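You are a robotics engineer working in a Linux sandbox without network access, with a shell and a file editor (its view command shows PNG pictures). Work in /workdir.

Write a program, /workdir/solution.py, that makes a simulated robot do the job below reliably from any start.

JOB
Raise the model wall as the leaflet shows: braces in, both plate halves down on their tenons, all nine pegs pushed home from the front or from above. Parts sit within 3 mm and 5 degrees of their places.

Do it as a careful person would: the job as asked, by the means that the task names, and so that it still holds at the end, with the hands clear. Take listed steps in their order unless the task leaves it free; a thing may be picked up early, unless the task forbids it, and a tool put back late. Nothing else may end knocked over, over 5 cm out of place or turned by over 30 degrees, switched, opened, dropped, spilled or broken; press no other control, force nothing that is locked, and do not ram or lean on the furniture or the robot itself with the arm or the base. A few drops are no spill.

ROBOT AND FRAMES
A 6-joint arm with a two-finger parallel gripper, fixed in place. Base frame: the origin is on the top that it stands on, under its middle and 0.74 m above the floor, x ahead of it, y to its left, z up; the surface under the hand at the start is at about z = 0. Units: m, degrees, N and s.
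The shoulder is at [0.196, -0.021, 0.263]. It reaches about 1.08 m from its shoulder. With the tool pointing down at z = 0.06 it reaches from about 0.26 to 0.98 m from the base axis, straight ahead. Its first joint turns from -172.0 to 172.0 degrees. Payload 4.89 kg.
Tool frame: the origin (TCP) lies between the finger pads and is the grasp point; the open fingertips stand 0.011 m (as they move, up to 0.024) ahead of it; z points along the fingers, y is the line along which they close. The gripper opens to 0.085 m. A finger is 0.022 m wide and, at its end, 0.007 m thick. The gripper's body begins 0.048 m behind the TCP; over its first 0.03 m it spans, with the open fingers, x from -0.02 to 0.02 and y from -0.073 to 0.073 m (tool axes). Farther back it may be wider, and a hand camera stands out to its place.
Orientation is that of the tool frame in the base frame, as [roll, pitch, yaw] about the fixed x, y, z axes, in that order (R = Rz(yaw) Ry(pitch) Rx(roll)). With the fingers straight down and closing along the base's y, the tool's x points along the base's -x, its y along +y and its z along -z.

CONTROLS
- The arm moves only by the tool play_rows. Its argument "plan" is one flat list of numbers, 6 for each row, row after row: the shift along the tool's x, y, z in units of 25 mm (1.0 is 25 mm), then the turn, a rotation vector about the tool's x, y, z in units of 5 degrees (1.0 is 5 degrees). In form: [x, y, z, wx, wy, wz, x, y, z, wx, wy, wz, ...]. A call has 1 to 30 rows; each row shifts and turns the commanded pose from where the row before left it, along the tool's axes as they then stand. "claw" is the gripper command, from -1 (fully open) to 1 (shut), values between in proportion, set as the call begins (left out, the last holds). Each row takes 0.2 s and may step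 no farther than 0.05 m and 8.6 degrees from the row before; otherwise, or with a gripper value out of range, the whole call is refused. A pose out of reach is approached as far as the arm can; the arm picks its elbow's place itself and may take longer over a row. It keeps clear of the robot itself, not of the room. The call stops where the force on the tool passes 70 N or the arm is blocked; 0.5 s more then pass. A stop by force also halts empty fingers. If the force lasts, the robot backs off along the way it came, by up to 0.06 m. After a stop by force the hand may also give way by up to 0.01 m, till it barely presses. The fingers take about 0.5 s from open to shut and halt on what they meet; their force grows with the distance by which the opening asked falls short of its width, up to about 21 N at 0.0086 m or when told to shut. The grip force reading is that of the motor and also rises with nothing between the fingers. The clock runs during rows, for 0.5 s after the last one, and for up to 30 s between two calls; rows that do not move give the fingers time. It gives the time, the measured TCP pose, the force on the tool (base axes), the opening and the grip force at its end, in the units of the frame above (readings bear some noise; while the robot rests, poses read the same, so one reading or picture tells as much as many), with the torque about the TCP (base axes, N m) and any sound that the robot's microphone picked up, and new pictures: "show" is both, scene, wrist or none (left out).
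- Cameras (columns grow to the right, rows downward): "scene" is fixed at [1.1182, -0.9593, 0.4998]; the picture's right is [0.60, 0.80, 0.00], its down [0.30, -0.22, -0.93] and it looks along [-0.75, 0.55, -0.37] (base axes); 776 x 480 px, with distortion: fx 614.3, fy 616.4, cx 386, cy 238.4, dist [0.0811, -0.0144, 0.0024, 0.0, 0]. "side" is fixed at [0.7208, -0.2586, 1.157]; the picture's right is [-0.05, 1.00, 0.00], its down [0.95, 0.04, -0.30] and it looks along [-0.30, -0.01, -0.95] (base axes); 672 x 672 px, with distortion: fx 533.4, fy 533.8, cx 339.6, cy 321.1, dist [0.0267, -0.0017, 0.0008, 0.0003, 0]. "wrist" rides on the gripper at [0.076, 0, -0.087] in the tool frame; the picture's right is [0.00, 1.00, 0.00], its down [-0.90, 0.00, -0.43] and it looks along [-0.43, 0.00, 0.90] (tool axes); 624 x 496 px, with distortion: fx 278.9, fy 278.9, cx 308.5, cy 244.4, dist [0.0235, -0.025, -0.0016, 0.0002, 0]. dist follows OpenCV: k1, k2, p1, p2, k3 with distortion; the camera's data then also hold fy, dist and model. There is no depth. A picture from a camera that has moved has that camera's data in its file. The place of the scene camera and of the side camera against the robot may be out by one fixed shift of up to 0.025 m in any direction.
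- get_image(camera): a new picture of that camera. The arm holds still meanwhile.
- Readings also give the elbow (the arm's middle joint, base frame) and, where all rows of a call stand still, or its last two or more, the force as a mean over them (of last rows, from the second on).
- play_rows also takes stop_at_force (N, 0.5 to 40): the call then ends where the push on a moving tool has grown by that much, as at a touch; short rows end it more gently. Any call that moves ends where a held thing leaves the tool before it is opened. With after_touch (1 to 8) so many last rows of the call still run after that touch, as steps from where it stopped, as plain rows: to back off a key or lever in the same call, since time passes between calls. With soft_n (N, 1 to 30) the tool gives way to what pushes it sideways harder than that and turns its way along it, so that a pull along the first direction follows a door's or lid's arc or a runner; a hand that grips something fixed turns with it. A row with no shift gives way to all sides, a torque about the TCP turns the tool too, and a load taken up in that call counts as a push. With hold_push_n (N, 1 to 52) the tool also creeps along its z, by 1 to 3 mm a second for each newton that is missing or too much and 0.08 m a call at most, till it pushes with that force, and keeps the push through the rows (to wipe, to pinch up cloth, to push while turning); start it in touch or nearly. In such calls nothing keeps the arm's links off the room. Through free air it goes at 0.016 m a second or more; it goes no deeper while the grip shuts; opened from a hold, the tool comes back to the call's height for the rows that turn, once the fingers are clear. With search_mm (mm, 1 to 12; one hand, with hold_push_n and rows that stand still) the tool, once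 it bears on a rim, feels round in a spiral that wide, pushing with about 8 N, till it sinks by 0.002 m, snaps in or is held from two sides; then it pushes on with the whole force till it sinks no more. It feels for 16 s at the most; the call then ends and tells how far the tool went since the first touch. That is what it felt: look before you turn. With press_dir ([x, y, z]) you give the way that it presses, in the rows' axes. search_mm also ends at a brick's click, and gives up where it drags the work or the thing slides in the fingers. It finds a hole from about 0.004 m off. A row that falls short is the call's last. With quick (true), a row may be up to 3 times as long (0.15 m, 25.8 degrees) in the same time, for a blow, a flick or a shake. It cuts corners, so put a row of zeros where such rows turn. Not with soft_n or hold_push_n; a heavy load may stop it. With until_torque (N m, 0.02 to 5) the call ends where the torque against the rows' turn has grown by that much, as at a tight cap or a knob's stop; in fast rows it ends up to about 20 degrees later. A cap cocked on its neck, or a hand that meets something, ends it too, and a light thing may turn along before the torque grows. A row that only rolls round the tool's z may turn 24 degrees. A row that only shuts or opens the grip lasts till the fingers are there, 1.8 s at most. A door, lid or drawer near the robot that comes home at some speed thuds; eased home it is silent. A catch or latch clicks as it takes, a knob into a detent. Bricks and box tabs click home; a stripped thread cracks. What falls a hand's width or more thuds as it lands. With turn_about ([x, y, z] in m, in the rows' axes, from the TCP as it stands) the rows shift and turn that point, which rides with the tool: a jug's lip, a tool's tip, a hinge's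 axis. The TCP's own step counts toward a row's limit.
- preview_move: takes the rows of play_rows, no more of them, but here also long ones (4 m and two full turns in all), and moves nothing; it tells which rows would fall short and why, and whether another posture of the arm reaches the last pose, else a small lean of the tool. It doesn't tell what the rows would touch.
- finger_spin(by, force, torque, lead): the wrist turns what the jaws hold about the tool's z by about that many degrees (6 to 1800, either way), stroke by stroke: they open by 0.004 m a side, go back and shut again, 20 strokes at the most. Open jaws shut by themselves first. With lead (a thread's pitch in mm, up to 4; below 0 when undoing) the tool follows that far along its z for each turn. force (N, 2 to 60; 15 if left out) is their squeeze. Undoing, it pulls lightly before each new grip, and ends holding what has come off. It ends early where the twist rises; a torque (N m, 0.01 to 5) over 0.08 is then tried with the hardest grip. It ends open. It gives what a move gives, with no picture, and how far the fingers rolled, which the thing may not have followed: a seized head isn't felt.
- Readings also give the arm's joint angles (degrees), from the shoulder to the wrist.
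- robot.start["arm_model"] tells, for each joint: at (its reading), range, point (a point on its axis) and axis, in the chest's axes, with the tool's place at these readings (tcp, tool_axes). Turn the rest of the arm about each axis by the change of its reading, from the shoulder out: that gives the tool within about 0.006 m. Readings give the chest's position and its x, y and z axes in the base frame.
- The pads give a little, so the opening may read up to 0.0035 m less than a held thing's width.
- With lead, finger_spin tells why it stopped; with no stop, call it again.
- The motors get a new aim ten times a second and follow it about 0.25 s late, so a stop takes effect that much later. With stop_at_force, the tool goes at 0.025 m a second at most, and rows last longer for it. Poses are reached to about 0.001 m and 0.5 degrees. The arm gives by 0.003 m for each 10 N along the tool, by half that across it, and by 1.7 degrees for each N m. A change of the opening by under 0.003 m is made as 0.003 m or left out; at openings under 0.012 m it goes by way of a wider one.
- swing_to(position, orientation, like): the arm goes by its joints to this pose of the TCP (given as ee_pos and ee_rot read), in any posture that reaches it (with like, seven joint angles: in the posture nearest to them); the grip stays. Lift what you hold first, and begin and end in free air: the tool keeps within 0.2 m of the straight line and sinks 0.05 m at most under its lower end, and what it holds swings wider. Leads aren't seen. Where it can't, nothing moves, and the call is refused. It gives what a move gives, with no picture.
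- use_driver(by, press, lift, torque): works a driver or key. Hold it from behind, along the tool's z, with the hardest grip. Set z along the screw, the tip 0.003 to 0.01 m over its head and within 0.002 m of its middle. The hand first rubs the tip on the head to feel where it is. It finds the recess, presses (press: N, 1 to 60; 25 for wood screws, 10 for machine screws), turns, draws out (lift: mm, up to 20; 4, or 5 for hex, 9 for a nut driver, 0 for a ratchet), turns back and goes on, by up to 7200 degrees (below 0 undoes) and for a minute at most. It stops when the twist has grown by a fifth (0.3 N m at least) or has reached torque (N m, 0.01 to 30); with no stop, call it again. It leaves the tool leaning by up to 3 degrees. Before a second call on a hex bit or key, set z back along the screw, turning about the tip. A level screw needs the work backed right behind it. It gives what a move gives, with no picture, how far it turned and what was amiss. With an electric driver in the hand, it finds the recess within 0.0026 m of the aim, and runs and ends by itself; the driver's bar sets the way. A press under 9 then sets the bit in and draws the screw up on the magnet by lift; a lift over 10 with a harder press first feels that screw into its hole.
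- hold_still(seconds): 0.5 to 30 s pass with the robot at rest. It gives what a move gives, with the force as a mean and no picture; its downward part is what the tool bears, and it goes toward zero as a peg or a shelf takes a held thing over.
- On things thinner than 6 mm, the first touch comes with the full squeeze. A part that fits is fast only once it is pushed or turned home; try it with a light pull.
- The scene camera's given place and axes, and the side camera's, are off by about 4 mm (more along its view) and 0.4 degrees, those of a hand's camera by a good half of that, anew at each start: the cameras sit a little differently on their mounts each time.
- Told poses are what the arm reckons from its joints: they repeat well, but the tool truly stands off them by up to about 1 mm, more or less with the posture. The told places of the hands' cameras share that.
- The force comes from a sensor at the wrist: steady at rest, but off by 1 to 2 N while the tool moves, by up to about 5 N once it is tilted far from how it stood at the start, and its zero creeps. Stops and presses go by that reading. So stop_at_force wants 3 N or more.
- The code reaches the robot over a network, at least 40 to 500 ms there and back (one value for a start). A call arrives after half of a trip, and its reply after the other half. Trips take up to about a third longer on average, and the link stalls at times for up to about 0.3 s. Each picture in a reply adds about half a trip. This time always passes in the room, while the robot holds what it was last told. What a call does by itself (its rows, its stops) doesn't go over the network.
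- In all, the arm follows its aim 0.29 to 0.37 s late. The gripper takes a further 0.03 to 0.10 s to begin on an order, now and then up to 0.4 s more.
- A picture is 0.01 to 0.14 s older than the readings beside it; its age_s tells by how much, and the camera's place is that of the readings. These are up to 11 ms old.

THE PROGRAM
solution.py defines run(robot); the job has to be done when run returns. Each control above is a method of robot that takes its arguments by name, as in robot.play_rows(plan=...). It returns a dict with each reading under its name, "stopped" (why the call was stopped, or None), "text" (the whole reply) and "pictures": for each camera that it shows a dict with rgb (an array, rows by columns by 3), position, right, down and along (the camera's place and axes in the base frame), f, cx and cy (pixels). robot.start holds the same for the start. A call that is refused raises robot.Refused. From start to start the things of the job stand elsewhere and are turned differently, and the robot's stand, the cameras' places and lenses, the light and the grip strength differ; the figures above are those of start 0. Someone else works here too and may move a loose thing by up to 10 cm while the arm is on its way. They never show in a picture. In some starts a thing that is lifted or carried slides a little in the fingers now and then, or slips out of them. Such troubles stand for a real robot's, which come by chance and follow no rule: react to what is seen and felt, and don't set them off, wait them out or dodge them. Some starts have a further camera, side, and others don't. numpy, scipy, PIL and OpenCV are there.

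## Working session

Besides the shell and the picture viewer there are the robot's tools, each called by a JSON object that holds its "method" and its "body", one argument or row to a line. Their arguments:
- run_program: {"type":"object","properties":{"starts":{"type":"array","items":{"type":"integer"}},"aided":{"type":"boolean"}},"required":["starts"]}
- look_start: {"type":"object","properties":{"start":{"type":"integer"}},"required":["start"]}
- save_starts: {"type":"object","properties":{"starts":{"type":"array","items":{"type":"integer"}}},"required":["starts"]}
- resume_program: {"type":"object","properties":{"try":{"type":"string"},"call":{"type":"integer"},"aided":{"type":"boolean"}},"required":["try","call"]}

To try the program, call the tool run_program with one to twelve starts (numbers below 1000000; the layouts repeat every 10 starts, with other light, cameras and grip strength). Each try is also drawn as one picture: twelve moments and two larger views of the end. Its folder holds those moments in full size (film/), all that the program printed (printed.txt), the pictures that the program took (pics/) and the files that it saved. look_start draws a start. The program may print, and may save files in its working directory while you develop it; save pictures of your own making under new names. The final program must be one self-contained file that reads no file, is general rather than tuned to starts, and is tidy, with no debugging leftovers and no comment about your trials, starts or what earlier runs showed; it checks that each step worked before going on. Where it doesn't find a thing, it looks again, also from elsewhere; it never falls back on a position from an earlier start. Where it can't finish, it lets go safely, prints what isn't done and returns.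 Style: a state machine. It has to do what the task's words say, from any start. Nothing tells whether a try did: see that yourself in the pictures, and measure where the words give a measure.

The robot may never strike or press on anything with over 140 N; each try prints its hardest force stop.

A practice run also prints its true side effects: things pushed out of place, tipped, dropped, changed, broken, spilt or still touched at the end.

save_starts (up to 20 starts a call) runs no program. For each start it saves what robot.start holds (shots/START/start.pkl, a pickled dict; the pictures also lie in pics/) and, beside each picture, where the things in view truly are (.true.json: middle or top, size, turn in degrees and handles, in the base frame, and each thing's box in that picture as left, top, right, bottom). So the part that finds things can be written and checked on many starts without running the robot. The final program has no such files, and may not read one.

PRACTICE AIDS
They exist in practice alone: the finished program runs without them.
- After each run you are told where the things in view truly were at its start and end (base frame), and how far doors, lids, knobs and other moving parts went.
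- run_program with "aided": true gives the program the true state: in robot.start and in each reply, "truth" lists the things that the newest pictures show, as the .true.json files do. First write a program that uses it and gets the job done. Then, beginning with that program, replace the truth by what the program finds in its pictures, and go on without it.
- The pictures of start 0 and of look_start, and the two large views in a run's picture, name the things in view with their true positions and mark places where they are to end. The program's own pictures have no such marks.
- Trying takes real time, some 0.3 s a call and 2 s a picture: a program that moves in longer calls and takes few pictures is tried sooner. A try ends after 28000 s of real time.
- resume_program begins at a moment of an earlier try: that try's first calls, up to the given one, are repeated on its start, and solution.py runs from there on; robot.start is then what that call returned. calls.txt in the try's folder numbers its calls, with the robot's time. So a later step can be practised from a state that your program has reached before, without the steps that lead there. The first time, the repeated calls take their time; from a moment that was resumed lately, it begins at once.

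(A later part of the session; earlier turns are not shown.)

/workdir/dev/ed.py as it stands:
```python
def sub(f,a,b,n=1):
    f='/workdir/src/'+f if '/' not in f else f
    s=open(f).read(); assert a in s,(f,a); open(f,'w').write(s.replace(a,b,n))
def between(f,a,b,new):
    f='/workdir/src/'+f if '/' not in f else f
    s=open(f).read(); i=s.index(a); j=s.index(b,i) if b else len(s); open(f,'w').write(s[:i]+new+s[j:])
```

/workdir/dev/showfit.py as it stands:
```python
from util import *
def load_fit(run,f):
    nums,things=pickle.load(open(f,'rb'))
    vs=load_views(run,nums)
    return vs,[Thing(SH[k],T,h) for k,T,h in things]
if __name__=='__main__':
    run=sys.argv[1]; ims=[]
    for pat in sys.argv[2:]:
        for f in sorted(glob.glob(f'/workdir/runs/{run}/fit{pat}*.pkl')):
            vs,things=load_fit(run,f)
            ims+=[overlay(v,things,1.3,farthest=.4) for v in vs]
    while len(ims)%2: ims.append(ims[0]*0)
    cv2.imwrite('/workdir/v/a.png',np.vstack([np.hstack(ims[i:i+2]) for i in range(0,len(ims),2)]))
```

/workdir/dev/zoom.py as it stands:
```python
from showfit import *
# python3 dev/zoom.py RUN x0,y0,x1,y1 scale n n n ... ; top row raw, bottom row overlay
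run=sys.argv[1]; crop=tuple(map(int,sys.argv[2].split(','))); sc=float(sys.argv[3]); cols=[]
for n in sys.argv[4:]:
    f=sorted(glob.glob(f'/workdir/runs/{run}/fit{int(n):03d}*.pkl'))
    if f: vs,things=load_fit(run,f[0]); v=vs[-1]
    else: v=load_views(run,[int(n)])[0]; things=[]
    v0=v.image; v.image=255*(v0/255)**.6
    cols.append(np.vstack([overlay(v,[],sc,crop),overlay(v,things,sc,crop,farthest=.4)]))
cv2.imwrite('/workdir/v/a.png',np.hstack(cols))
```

```bash
cd /workdir; grep -v "fit " runs/028_start30/trace.txt | cut -c1-200 | sed -n '/upper plate half\] call 3[0-9][0-9]/,$p' | grep -v "^grasp\|^lift\|^approach\|width\|^present\|^release" | head -190
```

```text
back_out [the upper plate half] call 309 t 596
    lacking 18.6
insert [the upper plate half] call 310 t 599
    feed 33.7 | 4.1:1,1,4 4.3:2,0,11
    lacking 23.8
back_out [the upper plate half] call 319 t 610
    lacking 20.3
insert [the upper plate half] call 320 t 612
    feed 33.3 | 3.8:2,0,5 4.3:3,0,10
    lacking 23.7
back_out [the upper plate half] call 329 t 623
    lacking 20.3
insert [the upper plate half] call 330 t 626
    feed 33.2 | 3.9:2,0,5 4.3:3,1,10
Setback in insert: the part doesn't sit in the fingers as it should
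##   [the upper plate half] call 341, 13 s and 4 mm into the state, tool [119   1 250]
    lacking 27.2
recover [the upper plate half] call 341 t 639
set_down [the upper plate half] call 342 t 645
    feed 60.0 | 56.0:0,-1,4 56.0:2,-1,9
search [the upper plate half] call 370 t 687
    find upper v[79] ['[-535 -160    0    0    0   76] s0.76'] others [54.9 53.7 51.2 50.9] 4s
    find upper v[80, 81] ['[-535 -159    0    0    0   76] s0.76'] others [52.5 51.9 50.4 50.4] 4s
choose [the upper plate half] call 376 t 698
    job the upper plate half [-535 -159    0    0    0   76] cost 0.3  0s
sight_tenons [the upper plate half] call 376 t 698
carry [the upper plate half] call 387 t 730
insert [the upper plate half] call 391 t 746
    feed 33.3 | 9.8:-1,0,2 13.6:0,0,6 13.7:-1,0,10
    lacking 21.1
back_out [the upper plate half] call 404 t 761
    lacking 17.0
insert [the upper plate half] call 405 t 764
    feed 33.9 | 27.2:0,0,3 27.2:1,1,8 27.2:3,2,16
    lacking 0.5
    lacking 0.5
check [the upper plate half] call 429 t 796
    lacking -0.2
choose [the upper plate half] call 431 t 802
    job peg 1 [470  -7  50   0   0  94] cost 1.4  2s
carry [peg 1] call 438 t 822
insert [peg 1] call 441 t 830
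    feed 53.3 | 45.1:0,0,2 45.5:2,0,8 45.6:3,1,14
    lacking 1.8
check [peg 1] call 468 t 866
    lacking -0.4
choose [peg 1] call 468 t 866
    job peg 2 [430  -9  50   0   0  94] cost 1.4  1s
carry [peg 2] call 475 t 884
insert [peg 2] call 478 t 891
    feed 53.0 | 45.9:1,0,2 45.9:2,1,9 46.0:4,2,15
    lacking 0.8
check [peg 2] call 504 t 926
    lacking -0.7
choose [peg 2] call 504 t 926
    job peg 3 [467  33  50   0   0  94] cost 1.3  1s
carry [peg 3] call 511 t 943
Setback in carry: no clear route
##   [peg 3] call 511, 0 s and 0 mm into the state, tool [471  30 140]
recover [peg 3] call 511 t 943
set_down [peg 3] call 512 t 947
    feed 60.0 | 60.2:0,0,0
search [peg 3] call 541 t 984
    find peg v[108] ['[ 487  -25   17 -180    0   -1] s0.59'] others [58.7 58.7 58.7 30.1] 2s
    find peg v[109, 110] [] others [33.1 31.5 30.6 28.5] 2s
choose [peg 3] call 555 t 1009
    job peg 3 [467  33  49   0   0  94] cost 1.3  1s
carry [peg 3] call 563 t 1031
Setback in carry: no clear route
##   [peg 3] call 563, 0 s and 0 mm into the state, tool [472  32 139]
recover [peg 3] call 563 t 1031
set_down [peg 3] call 564 t 1033
    feed 60.0 | 32.3:0,1,1 43.9:-1,0,1 60.1:0,0,1
search [peg 3] call 593 t 1070
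    find peg v[118] ['[ 480   92   17 -180    0   -1] s0.80', '[486 -27  17 180   0  45] s0.76'] others [79.7 79.7 79.7 76. ] 2s
    find peg v[119, 120] [] others [45.7 39.8 36.5 34.3] 3s
    find peg v[121, 122] [] others [47.1 47.1 47.1 47.1] 2s
choose [peg 3] call 611 t 1104
    job peg 3 [468  32  49   0   0  93] cost 1.7  1s
carry [peg 3] call 619 t 1126
insert [peg 3] call 622 t 1136
    feed 53.5 | 14.3:-1,-1,2 17.4:0,0,0 48.3:0,-1,2 52.1:0,-5,6 53.7:0,-8,5
    lacking -6.6
check [peg 3] call 651 t 1174
    lacking 3.4
choose [peg 3] call 651 t 1174
press [peg 3] call 651 t 1174
    feed 33.4 | 19.8:-1,-2,1 21.4:0,-4,1 22.4:0,-7,2 23.7:-2,-13,4 24.6:0,-16,4
    lacking 3.4
check [peg 3] call 667 t 1197
    lacking -1.2
choose [peg 3] call 667 t 1197
    job peg 4 [389 -12  50   0   0  93] cost 1.4  1s
carry [peg 4] call 675 t 1223
insert [peg 4] call 679 t 1237
    feed 52.6 | 24.2:-1,0,-1 34.8:0,0,0 46.0:-1,-1,0 48.7:1,-1,0 50.8:0,-3,2 51.4:1,-5,1 51.7:-1,-8,4 52.1:1,-9,4
    lacking -5.8
check [peg 4] call 708 t 1274
    lacking -0.5
choose [peg 4] call 708 t 1274
    job peg 5 [427  30  50   0   0  93] cost 1.5  0s
carry [peg 5] call 716 t 1299
insert [peg 5] call 720 t 1314
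    feed 53.4 | 51.8:-1,-1,2 52.3:-1,-4,2 52.7:1,-5,2 53.1:-1,-7,2
    lacking -5.8
check [peg 5] call 751 t 1354
    lacking -0.5
choose [peg 5] call 751 t 1354
    job peg 6 [465  71  50   0   0  93] cost 1.6  0s
carry [peg 6] call 759 t 1378
insert [peg 6] call 762 t 1388
    feed 53.5 | 10.2:1,-2,1 12.6:0,-2,3 18.0:1,0,1 35.0:2,-1,1 40.2:1,-2,2 42.4:2,-4,6 46.0:0,-7,9 47.6:1,-9,10 50.7:-1,-7,10 52.0:1,-11,10
    lacking -4.9
check [peg 6] call 795 t 1433
    lacking 1.6
choose [peg 6] call 795 t 1433
    job peg 7 [387  27  50   0   0  93] cost 2.2  0s
carry [peg 7] call 802 t 1450
insert [peg 7] call 805 t 1460
    feed 53.1 | 25.0:0,0,2 27.6:0,0,0 41.2:1,-2,4 45.2:1,-5,8 46.6:1,-8,9 47.9:2,-11,8 51.1:2,-9,9 53.4:1,-8,8
    lacking -7.0
check [peg 7] call 833 t 1497
    lacking 1.1
choose [peg 7] call 833 t 1497
    job peg 8 [425  69  50   0   0  93] cost 2.1  0s
carry [peg 8] call 840 t 1516
insert [peg 8] call 844 t 1529
    feed 53.1 | 47.8:-1,-2,2 51.4:-1,-5,6 52.0:0,-8,6 52.9:-1,-12,6
    lacking -5.7
check [peg 8] call 881 t 1578
    lacking 0.3
choose [peg 8] call 881 t 1578
    job peg 9 [385  67  50   0   0  93] cost 2.4  0s
carry [peg 9] call 889 t 1600
insert [peg 9] call 892 t 1610
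    feed 53.5 | 12.5:0,-2,2 17.6:0,0,0 34.3:1,-2,2 36.5:0,-5,6 39.6:-1,-7,10 40.9:1,-9,9 42.6:1,-13,13
    lacking 4.9
check [peg 9] call 916 t 1642
    lacking 3.7
choose [peg 9] call 916 t 1642
press [peg 9] call 916 t 1642
    feed 33.7 | 19.6:0,-2,1 20.9:-1,-4,2 22.0:1,-8,4 23.0:0,-11,5 24.2:2,-16,6
    lacking 3.7
check [peg 9] call 932 t 1664
    lacking 1.6
choose [peg 9] call 932 t 1664
inspect [peg 9] call 932 t 1664
    lacking 0.2
search [peg 1] call 950 t 1690
choose [peg 1] call 950 t 1690
press [peg 3] call 950 t 1690
    feed 30.0 | 12.3:-1,-1,0 16.9:0,-3,1 17.6:0,-5,1 19.2:0,-11,4 20.2:1,-13,3 21.1:0,-18,5 21.8:-1,-22,6 22.6:-2,-28,6
    lacking 0.0
check [peg 3] call 967 t 1715
Setback in check: peg 3 doesn't show where it belongs
##   [peg 3] call 967, 0 s and 0 mm into the state, tool [-215  -94  198]
    lacking 0.0
recover [peg 3] call 967 t 1715
inspect [peg 3] call 967 t 1715
    lacking 0.3
search [peg 1] call 985 t 1743
choose [peg 1] call 985 t 1743
finish [peg 1] call 985 t 1743
report [peg 1] call 987 t 1747
The wall is raised and pegged.
## 987 calls, 2008 s real
```

View /workdir/runs/028_start30/film.png

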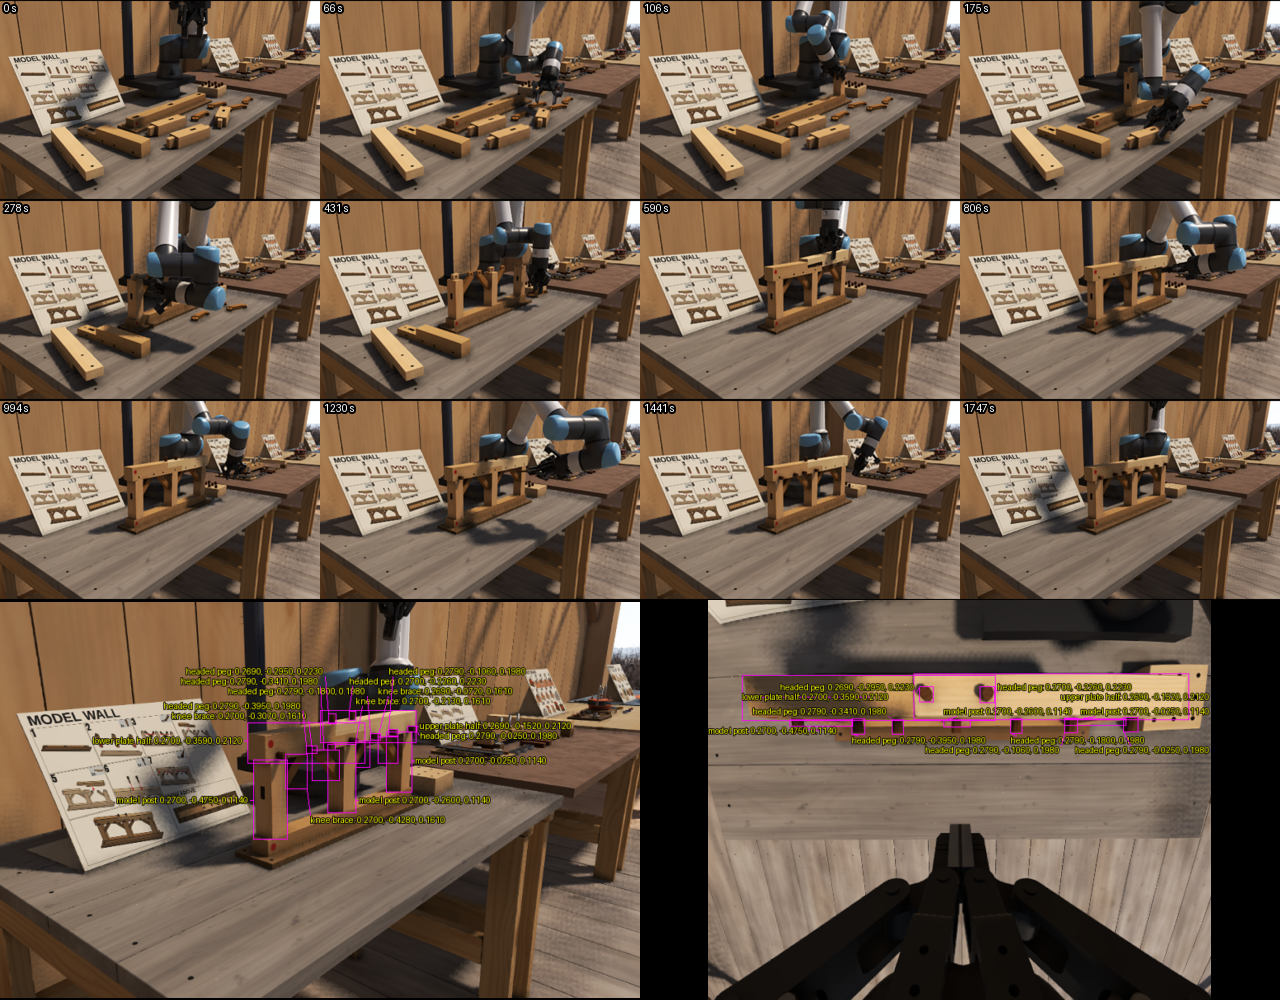

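```bash
cd /workdir
sed -n '/^sight_tenons \[the upper plate half\] call 2/,/^recover \[the upper/p' runs/028_start30/trace.txt | cut -c1-170 | head -70; echo; sed -n '/^carry \[brace 3\]/,/^recover/p' runs/028_start34/trace.txt | cut -c1-200
```

```text
sight_tenons [the upper plate half] call 278 t 538
    fit wall v[65, 66] [ 0.2  0.1 -0.1 -0.   0.1  0. ] s0.79 n2577 
    fit brace v[65, 66] [ 0.   0.7 -0.2  0.7 -0.1 -0. ] s0.79 n489 [ 0.   0.3 -0.1  0.7 -0.1  0. ]
    fit brace v[65, 66] [-0.2 -1.1  0.7  0.4 -0.2 -0.3] s0.84 n507 [-0.3 -1.1  0.5  0.4 -0.2 -0.3]
    fit post v[65, 66] [ 0.1 -0.1 -0.  -0.1 -0.   0.7] s0.83 n653 [ 0.1  0.   0.  -0.1  0.   0.7]
approach [the upper plate half] call 282 t 544
    fit upper v[67] [ 1.5  0.2 -0.9  0.1 -0.   0.1] s0.98 n340 
grasp [the upper plate half] call 285 t 554
    width 44.0
lift [the upper plate half] call 287 t 560
    fit upper held v[68] [-0.   0.5 -0.2  0.1  0.5 -0.1] s0.80 n136 
carry [the upper plate half] call 289 t 563
    fit upper held v[69] [ 0.  -0.1 -0.2 -0.  -0.8  0.3] s0.79 n134 
    fit wall v[69] [-0.   0.5 -0.2 -0.2 -0.  -0.1] s0.84 n746 
present [the upper plate half] call 291 t 570
    fit upper held v[70] [0.  0.1 0.1 0.  2.  0.4] s0.71 n137 
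    fit upper held v[70] [0.1 0.1 0.  0.  1.9 0.4] s0.68 n139 
    fit upper held v[70] [-0.   0.1  0.1  0.   1.9  0.4] s0.69 n141 
    fit wall v[69, 70] [-0.   0.5 -0.2 -0.1 -0.  -0.1] s0.85 n745 
insert [the upper plate half] call 292 t 575
    feed 32.8 | 2.5:3,1,0 5.3:4,1,0 12.2:5,4,7 12.5:7,4,13
    fit upper held v[71] [ 0.  -0.  -0.   0.   4.5  0.1] s0.51 n165 
    fit upper held v[71] [ 6.7  0.  -0.7  0.1  4.6  0.1] s0.58 n168 
    fit upper held v[71] [ 5.4  0.  -0.6  0.   4.5  0.1] s0.58 n167 
    lacking 22.8
back_out [the upper plate half] call 309 t 596
    fit upper held v[72] [-0.9 -0.   0.1  0.  -0.2  0. ] s0.61 n165 
    fit upper held v[72] [-0.9 -0.   0.1  0.  -0.2  0. ] s0.60 n165 
    fit upper held v[72] [-0.9 -0.   0.1  0.  -0.2  0. ] s0.60 n165 
    fit wall v[69, 72] [-0.   0.5 -0.2 -0.1 -0.  -0.1] s0.84 n728 
    lacking 18.6
insert [the upper plate half] call 310 t 599
    feed 33.7 | 4.1:1,1,4 4.3:2,0,11
    fit upper held v[73] [ 2.9 -0.1 -0.2  0.  -1.  -0.2] s0.56 n162 
    fit upper held v[73] [ 3.1 -0.1 -0.2 -0.  -1.  -0.2] s0.57 n162 
    fit upper held v[73] [ 3.1 -0.1 -0.2 -0.  -1.  -0.2] s0.57 n162 
    lacking 23.8
back_out [the upper plate half] call 319 t 610
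    fit upper held v[74] [ 0.2 -0.  -0.   0.  -0.  -0. ] s0.57 n162 
    fit upper held v[74] [ 0.2 -0.  -0.   0.  -0.  -0. ] s0.57 n162 
    fit upper held v[74] [ 0.2 -0.  -0.   0.  -0.  -0. ] s0.57 n162 
    fit wall v[69, 74] [-0.   0.5 -0.2 -0.1 -0.  -0.1] s0.84 n731 
    lacking 20.3
insert [the upper plate half] call 320 t 612
    feed 33.3 | 3.8:2,0,5 4.3:3,0,10
    fit upper held v[75] [ 2.6  0.  -0.2  0.  -0.9 -0.1] s0.58 n161 
    fit upper held v[75] [ 2.8 -0.  -0.3  0.  -0.9 -0.1] s0.58 n159 
    fit upper held v[75] [ 2.9 -0.  -0.3  0.  -0.9 -0.1] s0.57 n159 
    lacking 23.7
back_out [the upper plate half] call 329 t 623
    fit upper held v[76] [ 0.2 -0.  -0.   0.  -0.  -0. ] s0.57 n159 
    fit upper held v[76] [ 0.2 -0.  -0.   0.1 -0.  -0. ] s0.57 n159 
    fit upper held v[76] [ 0.2 -0.  -0.   0.1 -0.  -0. ] s0.57 n159 
    fit wall v[69, 76] [-0.   0.5 -0.2 -0.1 -0.  -0.1] s0.85 n730 
    lacking 20.3
insert [the upper plate half] call 330 t 626
    feed 33.2 | 3.9:2,0,5 4.3:3,1,10
    fit upper held v[77] [ 2.2  0.  -0.1 -0.  -0.9 -0.1] s0.54 n155 
    fit upper held v[77] [ 2.4  0.  -0.2 -0.  -0.9 -0.1] s0.55 n155 
    fit upper held v[77] [ 2.4  0.  -0.2 -0.  -0.9 -0.1] s0.55 n155 
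Setback in insert: the part doesn't sit in the fingers as it should
##   [the upper plate half] call 341, 13 s and 4 mm into the state, tool [119   1 250]
    lacking 27.2
recover [the upper plate half] call 341 t 639

carry [brace 3] call 183 t 347
    fit brace held v[44] [-0.1  0.   0.2  0.3 -0.3  0.1] s0.80 n190 
    fit wall v[44] [-0.2 -0.3  0.3  0.  -0.1  0.1] s0.69 n699 
    fit post v[44] [ 0.  -0.5  0.2 -0.3 -0.   0.1] s0.68 n209 [ 0.  -0.3  0.2 -0.3  0.   0.1]
present [brace 3] call 186 t 356
    fit brace held v[45] [-0.1  0.1  0.1  0.6 -0.2  0. ] s0.79 n190 
    fit wall v[44, 45] [-0.2 -0.3  0.2  0.  -0.1  0.1] s0.73 n1079 
    fit post v[44, 45] [-0.1  0.1  0.2 -0.   0.   0.1] s0.82 n346 [-0.1  0.1  0.2  0.   0.   0.1]
insert [brace 3] call 187 t 360
    feed 28.2 | 7.2:2,0,2 8.1:9,-1,7
    fit brace held v[46] [-0.2 -0.1  0.1 -0.2  0.  -0.1] s0.83 n142 
    lacking 14.5
back_out [brace 3] call 193 t 366
    fit brace held v[47] [ 0.2  0.1 -0.2  0.3  0.1  0. ] s0.76 n189 
    fit wall v[44, 47] [-0.4 -0.1  0.4  0.1 -0.   0. ] s0.69 n1286 
    fit post v[44, 47] [ 0.3 -0.2  0.3 -0.2 -0.1  0.2] s0.61 n474 [ 0.2 -0.1  0.3 -0.2 -0.1  0.2]
    lacking 12.3
insert [brace 3] call 194 t 368
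    feed 28.0 | 6.9:2,0,3 8.1:7,-1,6
    fit brace held v[48] [-0.2 -0.   0.3  0.1 -0.2  0. ] s0.83 n140 
    lacking 14.2
back_out [brace 3] call 202 t 376
    fit brace held v[49] [ 0.2  0.1 -0.2  0.3  0.   0.1] s0.78 n188 
    fit wall v[44, 49] [-0.2 -0.2  0.4  0.2 -0.   0. ] s0.71 n1194 
    fit post v[44, 49] [ 0.1  0.2  0.2 -0.  -0.   0.2] s0.69 n466 [0.1 0.2 0.2 0.  0.  0.2]
    lacking 12.2
insert [brace 3] call 203 t 378
    feed 28.1 | 7.8:2,1,1 10.5:1,0,0 25.4:3,0,0 26.7:8,0,2
    fit brace held v[50] [-2.1  0.1  1.8 -0.2 -0.3 -0.5] s0.92 n82 
    lacking -2.6
release [brace 3] call 220 t 396
    lacking -2.6
check [brace 3] call 223 t 402
    fit wall v[51] [-0.4  0.2  0.3  0.  -0.1 -0.1] s0.72 n734 
    fit post v[51] [ 0.1 -0.3  0.2 -0.1 -0.  -0.1] s0.80 n203 [ 0.1 -0.2  0.2 -0.1  0.  -0.1]
    fit brace v[51] [ 2.3  0.5  1.1 -1.9  1.2 -3.1] s0.91 n161 [ 3.  -1.3  0.3 -1.9  1.2 -3.1]
    lacking 2.3
choose [brace 3] call 223 t 402
Setback in choose: no part for brace 3 can be taken
##   [brace 3] call 223, 0 s and 0 mm into the state, tool [ 48 -69 160]
recover [brace 3] call 223 t 402
```

```bash
cd /workdir; export OMP_NUM_THREADS=1 OPENBLAS_NUM_THREADS=1; python3 dev/showfit.py 028_start30 068 069 070 071; cp v/a.png v/b.png; python3 dev/zoom.py 028_start34 200,60,420,340 2 45 46 50 51
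```

```text
(no output)
```

View /workdir/v/b.png

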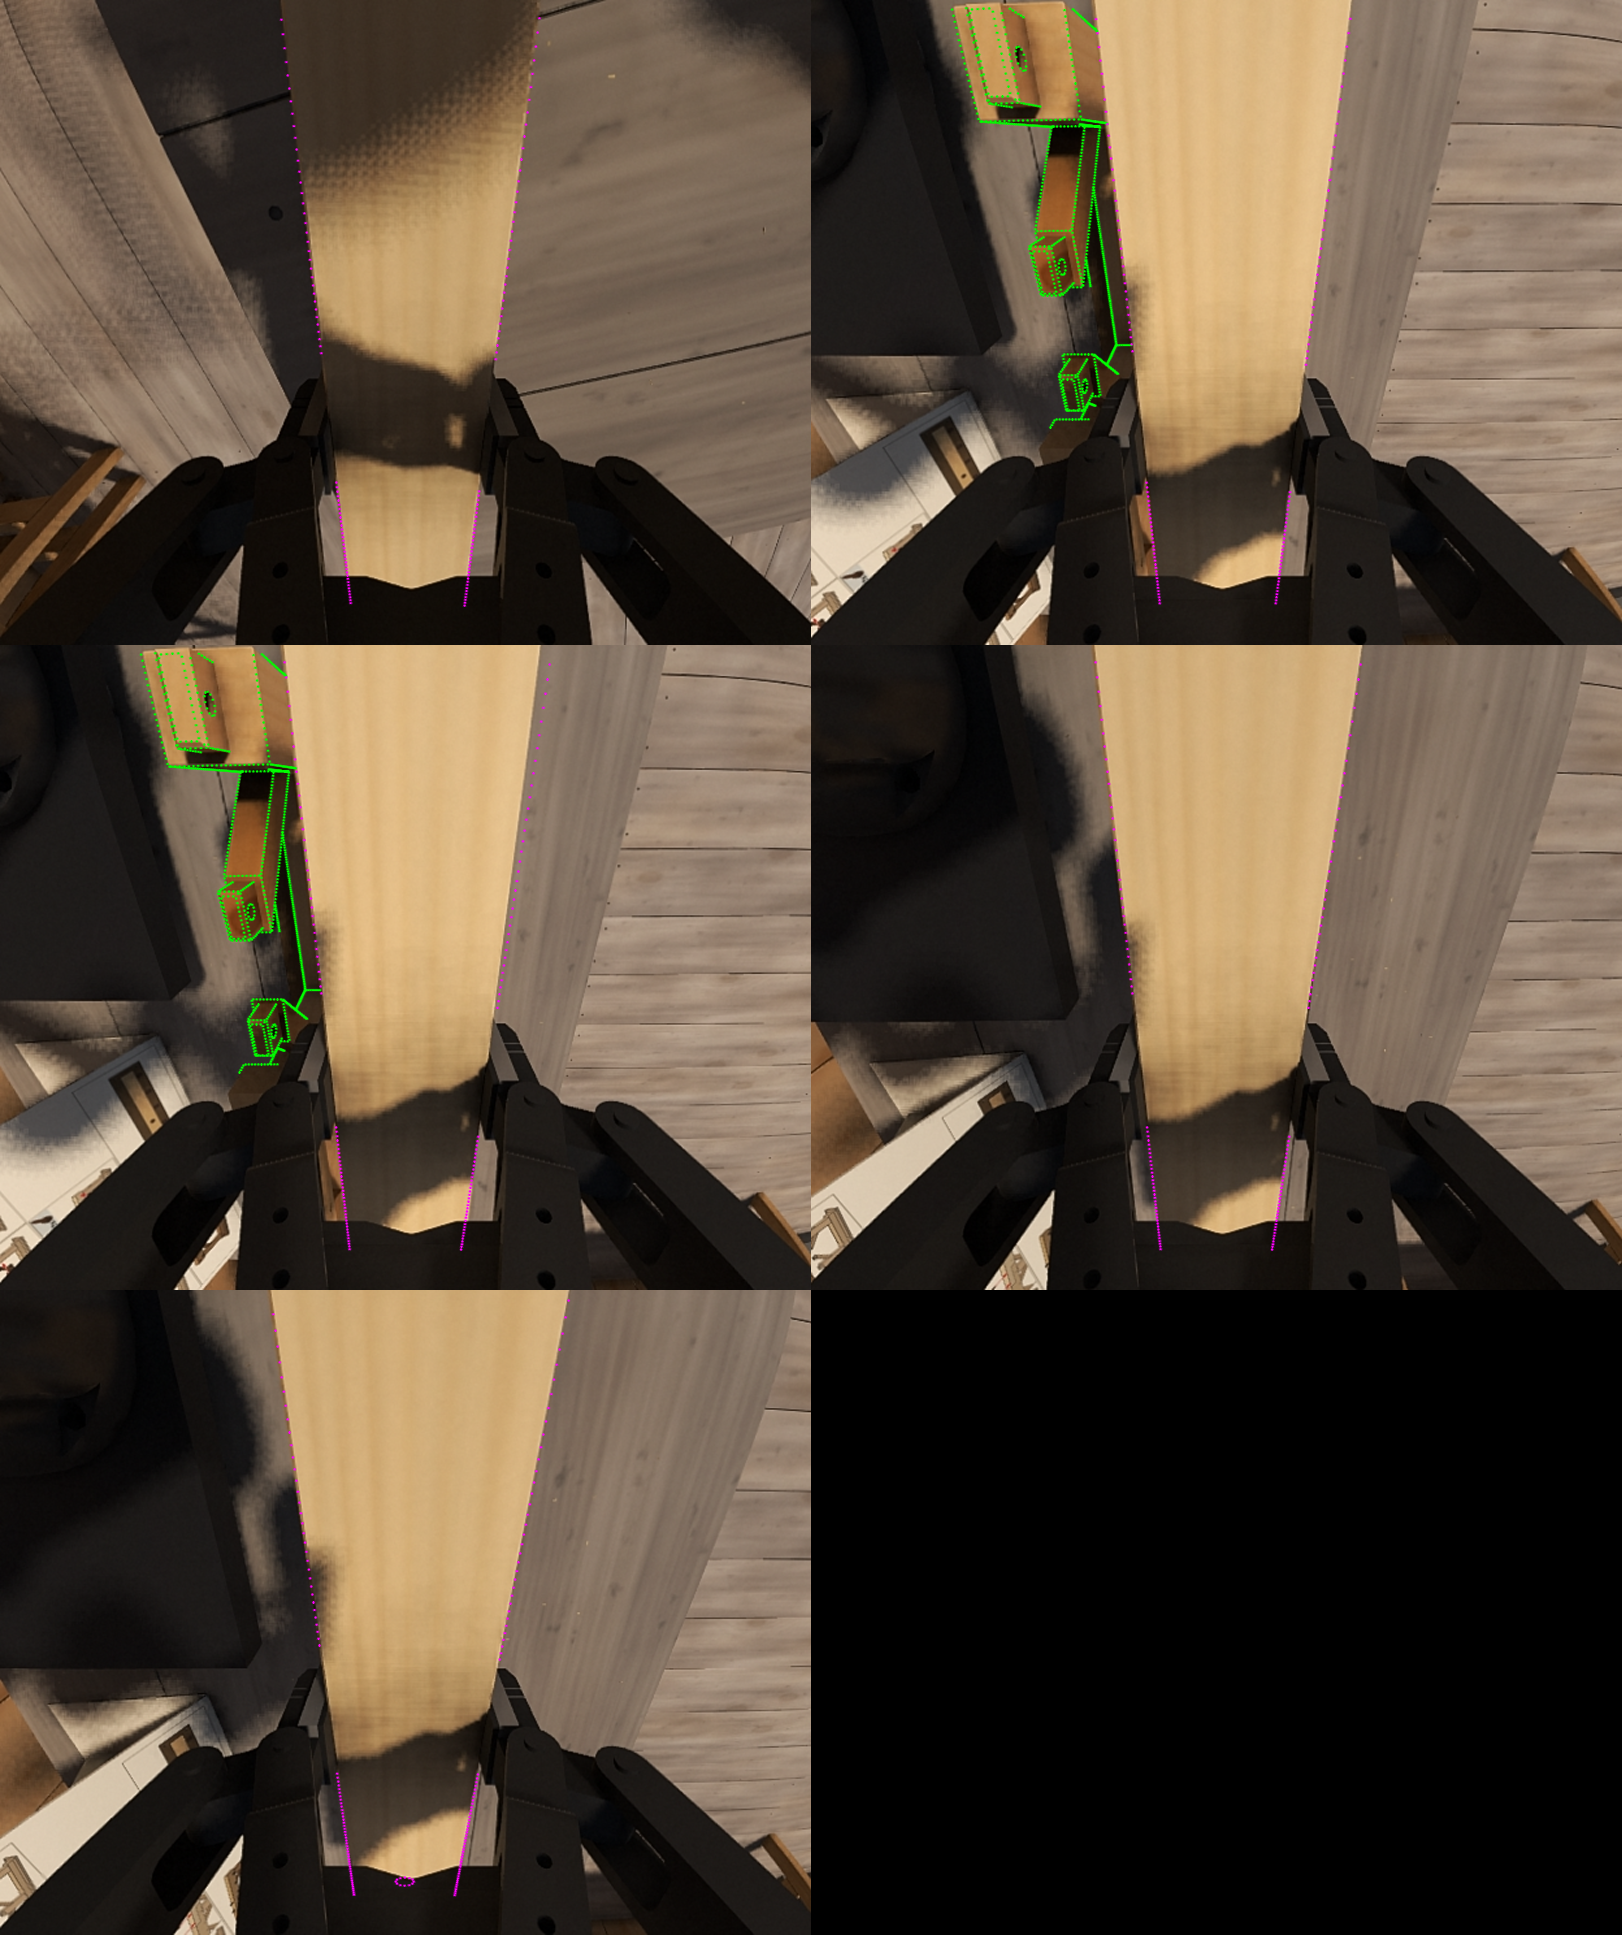

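View /workdir/v/a.png

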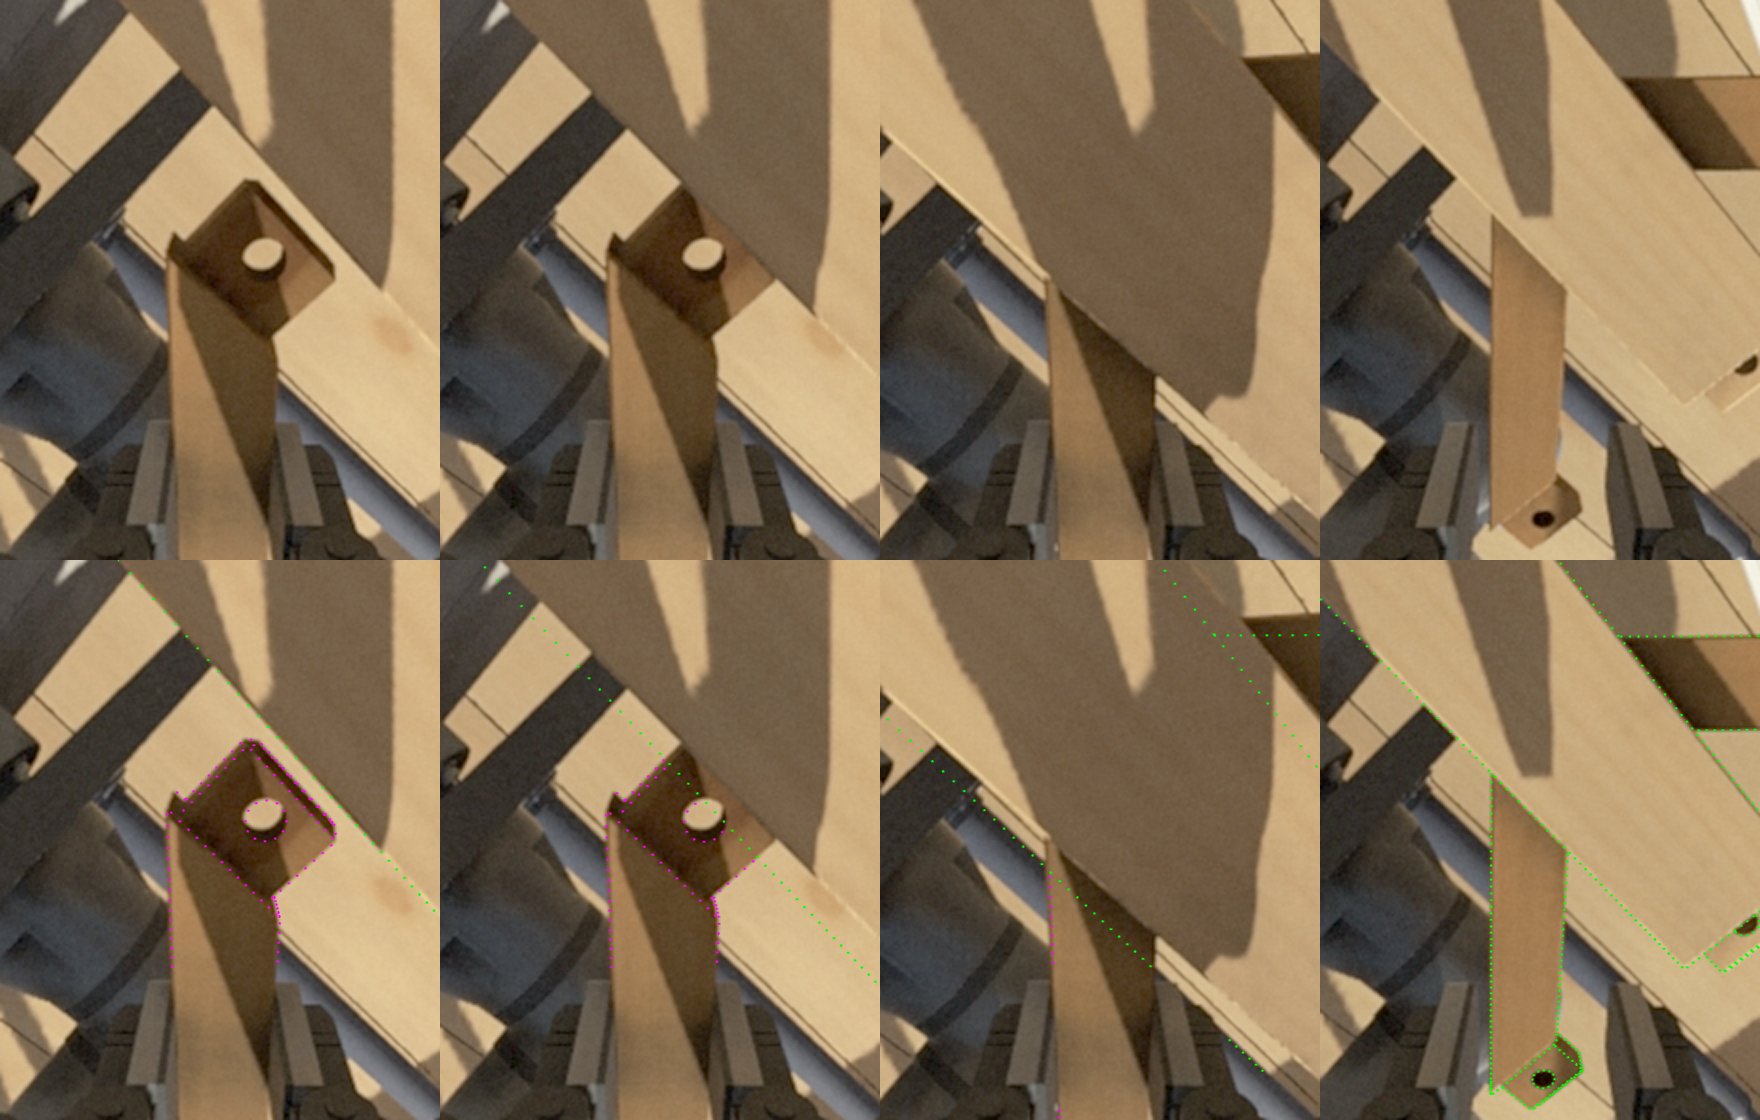

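```bash
cd /workdir; export OMP_NUM_THREADS=1 OPENBLAS_NUM_THREADS=1; for r in 028_start30 028_start34; do grep -A1 "^insert \[\(brace\|the l\|the m\|the r\)" runs/$r/trace.txt | grep -v "^--" | paste - - | cut -c1-170; grep "preview" runs/$r/trace.txt | cut -c1-250| head; done; sed -n '/^sight_tenons \[the upper plate half\] call 376/,/^release/p' runs/028_start30/trace.txt | cut -c1-150; ls runs/028_start30/state* runs/028_start34/state* | tr '\n' ' '
```

```text
insert [the right post] call 31 t 85	    feed 34.8 | 12.3:1,1,0 25.1:2,2,1 28.7:2,1,5 28.7:3,0,20
insert [the middle post] call 63 t 140	    feed 35.0 | 29.0:0,1,5 29.1:2,2,17
insert [the left post] call 91 t 190	    feed 35.3 | 28.8:0,0,3 29.0:0,1,6 29.0:1,0,17
insert [brace 1] call 124 t 256	    feed 28.0 | 22.3:2,0,1 24.2:4,-2,4 25.2:10,-1,6
insert [brace 2] call 153 t 310	    feed 28.2 | 24.8:-4,0,5 25.8:-10,0,10
insert [brace 3] call 193 t 387	    feed 27.7 | 22.4:1,0,2 24.4:5,-1,5 25.5:9,-1,6
insert [brace 4] call 221 t 443	    feed 28.6 | 25.0:-4,1,4 26.7:-7,1,4
insert [the lower plate half] call 253 t 502	    feed 30.9 | 24.8:0,0,3 24.9:1,0,8 24.9:3,0,16
insert [the left post] call 31 t 79	    feed 35.1 | 28.7:1,-1,6 28.9:0,0,11
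insert [the middle post] call 64 t 136	    feed 35.0 | 28.9:1,0,5 29.2:1,-1,13
insert [the right post] call 98 t 202	    feed 35.1 | 29.1:0,0,3 29.2:-1,3,13
insert [brace 1] call 131 t 257	    feed 28.0 | 22.4:2,0,1 23.9:4,0,4 25.6:10,0,5
insert [brace 2] call 158 t 307	    feed 27.7 | 24.5:-2,1,3 25.7:-7,1,3
insert [brace 3] call 187 t 360	    feed 28.2 | 7.2:2,0,2 8.1:9,-1,7
insert [brace 3] call 194 t 368	    feed 28.0 | 6.9:2,0,3 8.1:7,-1,6
insert [brace 3] call 203 t 378	    feed 28.1 | 7.8:2,1,1 10.5:1,0,0 25.4:3,0,0 26.7:8,0,2
insert [brace 4] call 234 t 431	    feed 28.3 | 25.2:-5,0,4 25.9:-10,0,5
sight_tenons [the upper plate half] call 376 t 698
    fit wall v[82, 83] [-0.3  0.4  0.   0.1 -0.   0. ] s0.77 n2554 
    fit brace v[82, 83] [ 0.2 -0.3 -0.1  0.1  0.4  0.9] s0.76 n492 [ 0.4  0.5 -0.5  0.1  0.4  0.9]
    fit brace v[82, 83] [-0.1  0.2 -0.4 -0.   0.  -0.7] s0.84 n509 [-0.1  0.8 -0.4  0.   0.  -0.7]
    fit post v[82, 83] [-0.  -0.  -0.4  0.   0.  -0.1] s0.86 n644 [ 0.   0.  -0.4  0.   0.  -0.1]
approach [the upper plate half] call 380 t 710
    fit upper v[84] [-1.2 -0.1 -0.1  0.1  0.2  0. ] s0.92 n288 
grasp [the upper plate half] call 383 t 720
    width 44.0
lift [the upper plate half] call 385 t 726
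    fit upper held v[85] [ 0.2  0.2  0.3 -0.1  0.  -0. ] s0.56 n147 
    fit upper held v[85] [ 0.1  0.2 -0.1  0.1  0.4  0.1] s0.66 n146 
    fit upper held v[85] [ 0.3  0.1  0.6 -0.1  0.2  0. ] s0.58 n149 
carry [the upper plate half] call 387 t 730
    fit upper held v[86] [ 0.6 -0.   0.  -0.   0.   0. ] s0.67 n147 
    fit upper held v[86] [ 0.  0.  0. -0.  0.  0.] s0.67 n146 
    fit upper held v[86] [ 0.6 -0.   0.  -0.   0.   0. ] s0.67 n147 
    fit wall v[86] [-0.2  0.8 -0.2 -0.2  0.   0.1] s0.87 n636 
present [the upper plate half] call 390 t 740
    fit upper held v[87] [-0.1 -0.2  0.3 -0.  -4.1  0.4] s0.72 n128 
    fit upper held v[87] [ 0.5 -0.2  0.3  0.1 -4.1  0.4] s0.73 n128 
    fit upper held v[87] [-0.  -0.2  0.3  0.2 -4.1  0.4] s0.71 n128 
    fit wall v[86, 87] [-0.2  0.8 -0.3 -0.2  0.   0.1] s0.85 n661 
insert [the upper plate half] call 391 t 746
    feed 33.3 | 9.8:-1,0,2 13.6:0,0,6 13.7:-1,0,10
    fit upper held v[88] [ 0.3  0.   0.2  0.  -4.  -0.2] s0.75 n118 
    lacking 21.1
back_out [the upper plate half] call 404 t 761
    fit upper held v[89] [ 0.6  0.  -0.   0.  -0.1 -0. ] s0.79 n118 
    fit wall v[86, 89] [-0.2  0.8 -0.2 -0.2  0.   0.1] s0.84 n675 
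    lacking 17.0
insert [the upper plate half] call 405 t 764
    feed 33.9 | 27.2:0,0,3 27.2:1,1,8 27.2:3,2,16
    fit upper held v[90] [ 0.   0.   0.1  0.1  0.1 -0. ] s0.74 n118 
    fit upper held v[90] [-0.   0.   0.1  0.   0.1 -0. ] s0.75 n118 
    fit upper held v[90] [ 0.   0.   0.1  0.   0.1 -0. ] s0.75 n118 
    lacking 0.5
release [the upper plate half] call 426 t 790
runs/028_start30/state0021.pkl runs/028_start30/state0053.pkl runs/028_start30/state0081.pkl runs/028_start30/state0112.pkl runs/028_start30/state0142.pkl runs/028_start30/state0173.pkl runs/028_start30/state0176.pkl runs/028_start30/state0182.pkl runs/028_start30/state0209.pkl runs/028_start30/state0239.pkl runs/028_start30/state0278.pkl runs/028_start30/state0370.pkl runs/028_start30/state0376.pkl runs/028_start30/state0431.pkl runs/028_start30/state0468.pkl runs/028_start30/state0504.pkl runs/028_start30/state0541.pkl runs/028_start30/state0555.pkl runs/028_start30/state0593.pkl runs/028_start30/state0611.pkl runs/028_start30/state0651.pkl runs/028_start30/state0667.pkl runs/028_start30/state0708.pkl runs/028_start30/state0751.pkl runs/028_start30/state0795.pkl runs/028_start30/state0833.pkl runs/028_start30/state0881.pkl runs/028_start30/state0916.pkl runs/028_start30/state0932.pkl runs/028_start30/state0950.pkl runs/028_start30/state0985.pkl runs/028_start30/state0987.pkl runs/028_start34/state0021.pkl runs/028_start34/state0053.pkl runs/028_start34/state0082.pkl runs/028_start34/state0085.pkl runs/028_start34/state0087.pkl runs/028_start34/state0120.pkl runs/028_start34/state0147.pkl runs/028_start34/state0176.pkl runs/028_start34/state0223.pkl runs/028_start34/state0254.pkl runs/028_start34/state0256.pkl 
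```

```bash
cd /workdir && ls && wc -l src/*.py && cat build.sh && cat dev/mk.sh
```

```text
__pycache__
build.sh
dev
pics
runs
shots
solution.py
src
src_v1
start0
v
   93 src/10_geometry.py
  187 src/20_shapes.py
   43 src/30_hand.py
  277 src/40_vision.py
  121 src/45_finder.py
   74 src/50_kinematics.py
  157 src/60_room.py
  253 src/65_plan.py
  109 src/70_arm.py
  271 src/80_bench.py
  359 src/90_builder.py
 1944 total
#!/bin/bash
# usage: build.sh [extra dev files]
cd /workdir; cat src/[0-9]*.py "$@" > solution.py; cat src/[0-9]*.py > dev/lib.py; python3 -m py_compile solution.py
#!/bin/bash
# dev/mk.sh [state.pkl] [extra.py]: traced build
cd /workdir; ./build.sh dev/hooks.py dev/trace.py $2
[ -n "$1" ] && echo "RESUME = '/workdir/$1'" >> solution.py
python3 -c "import solution"
```

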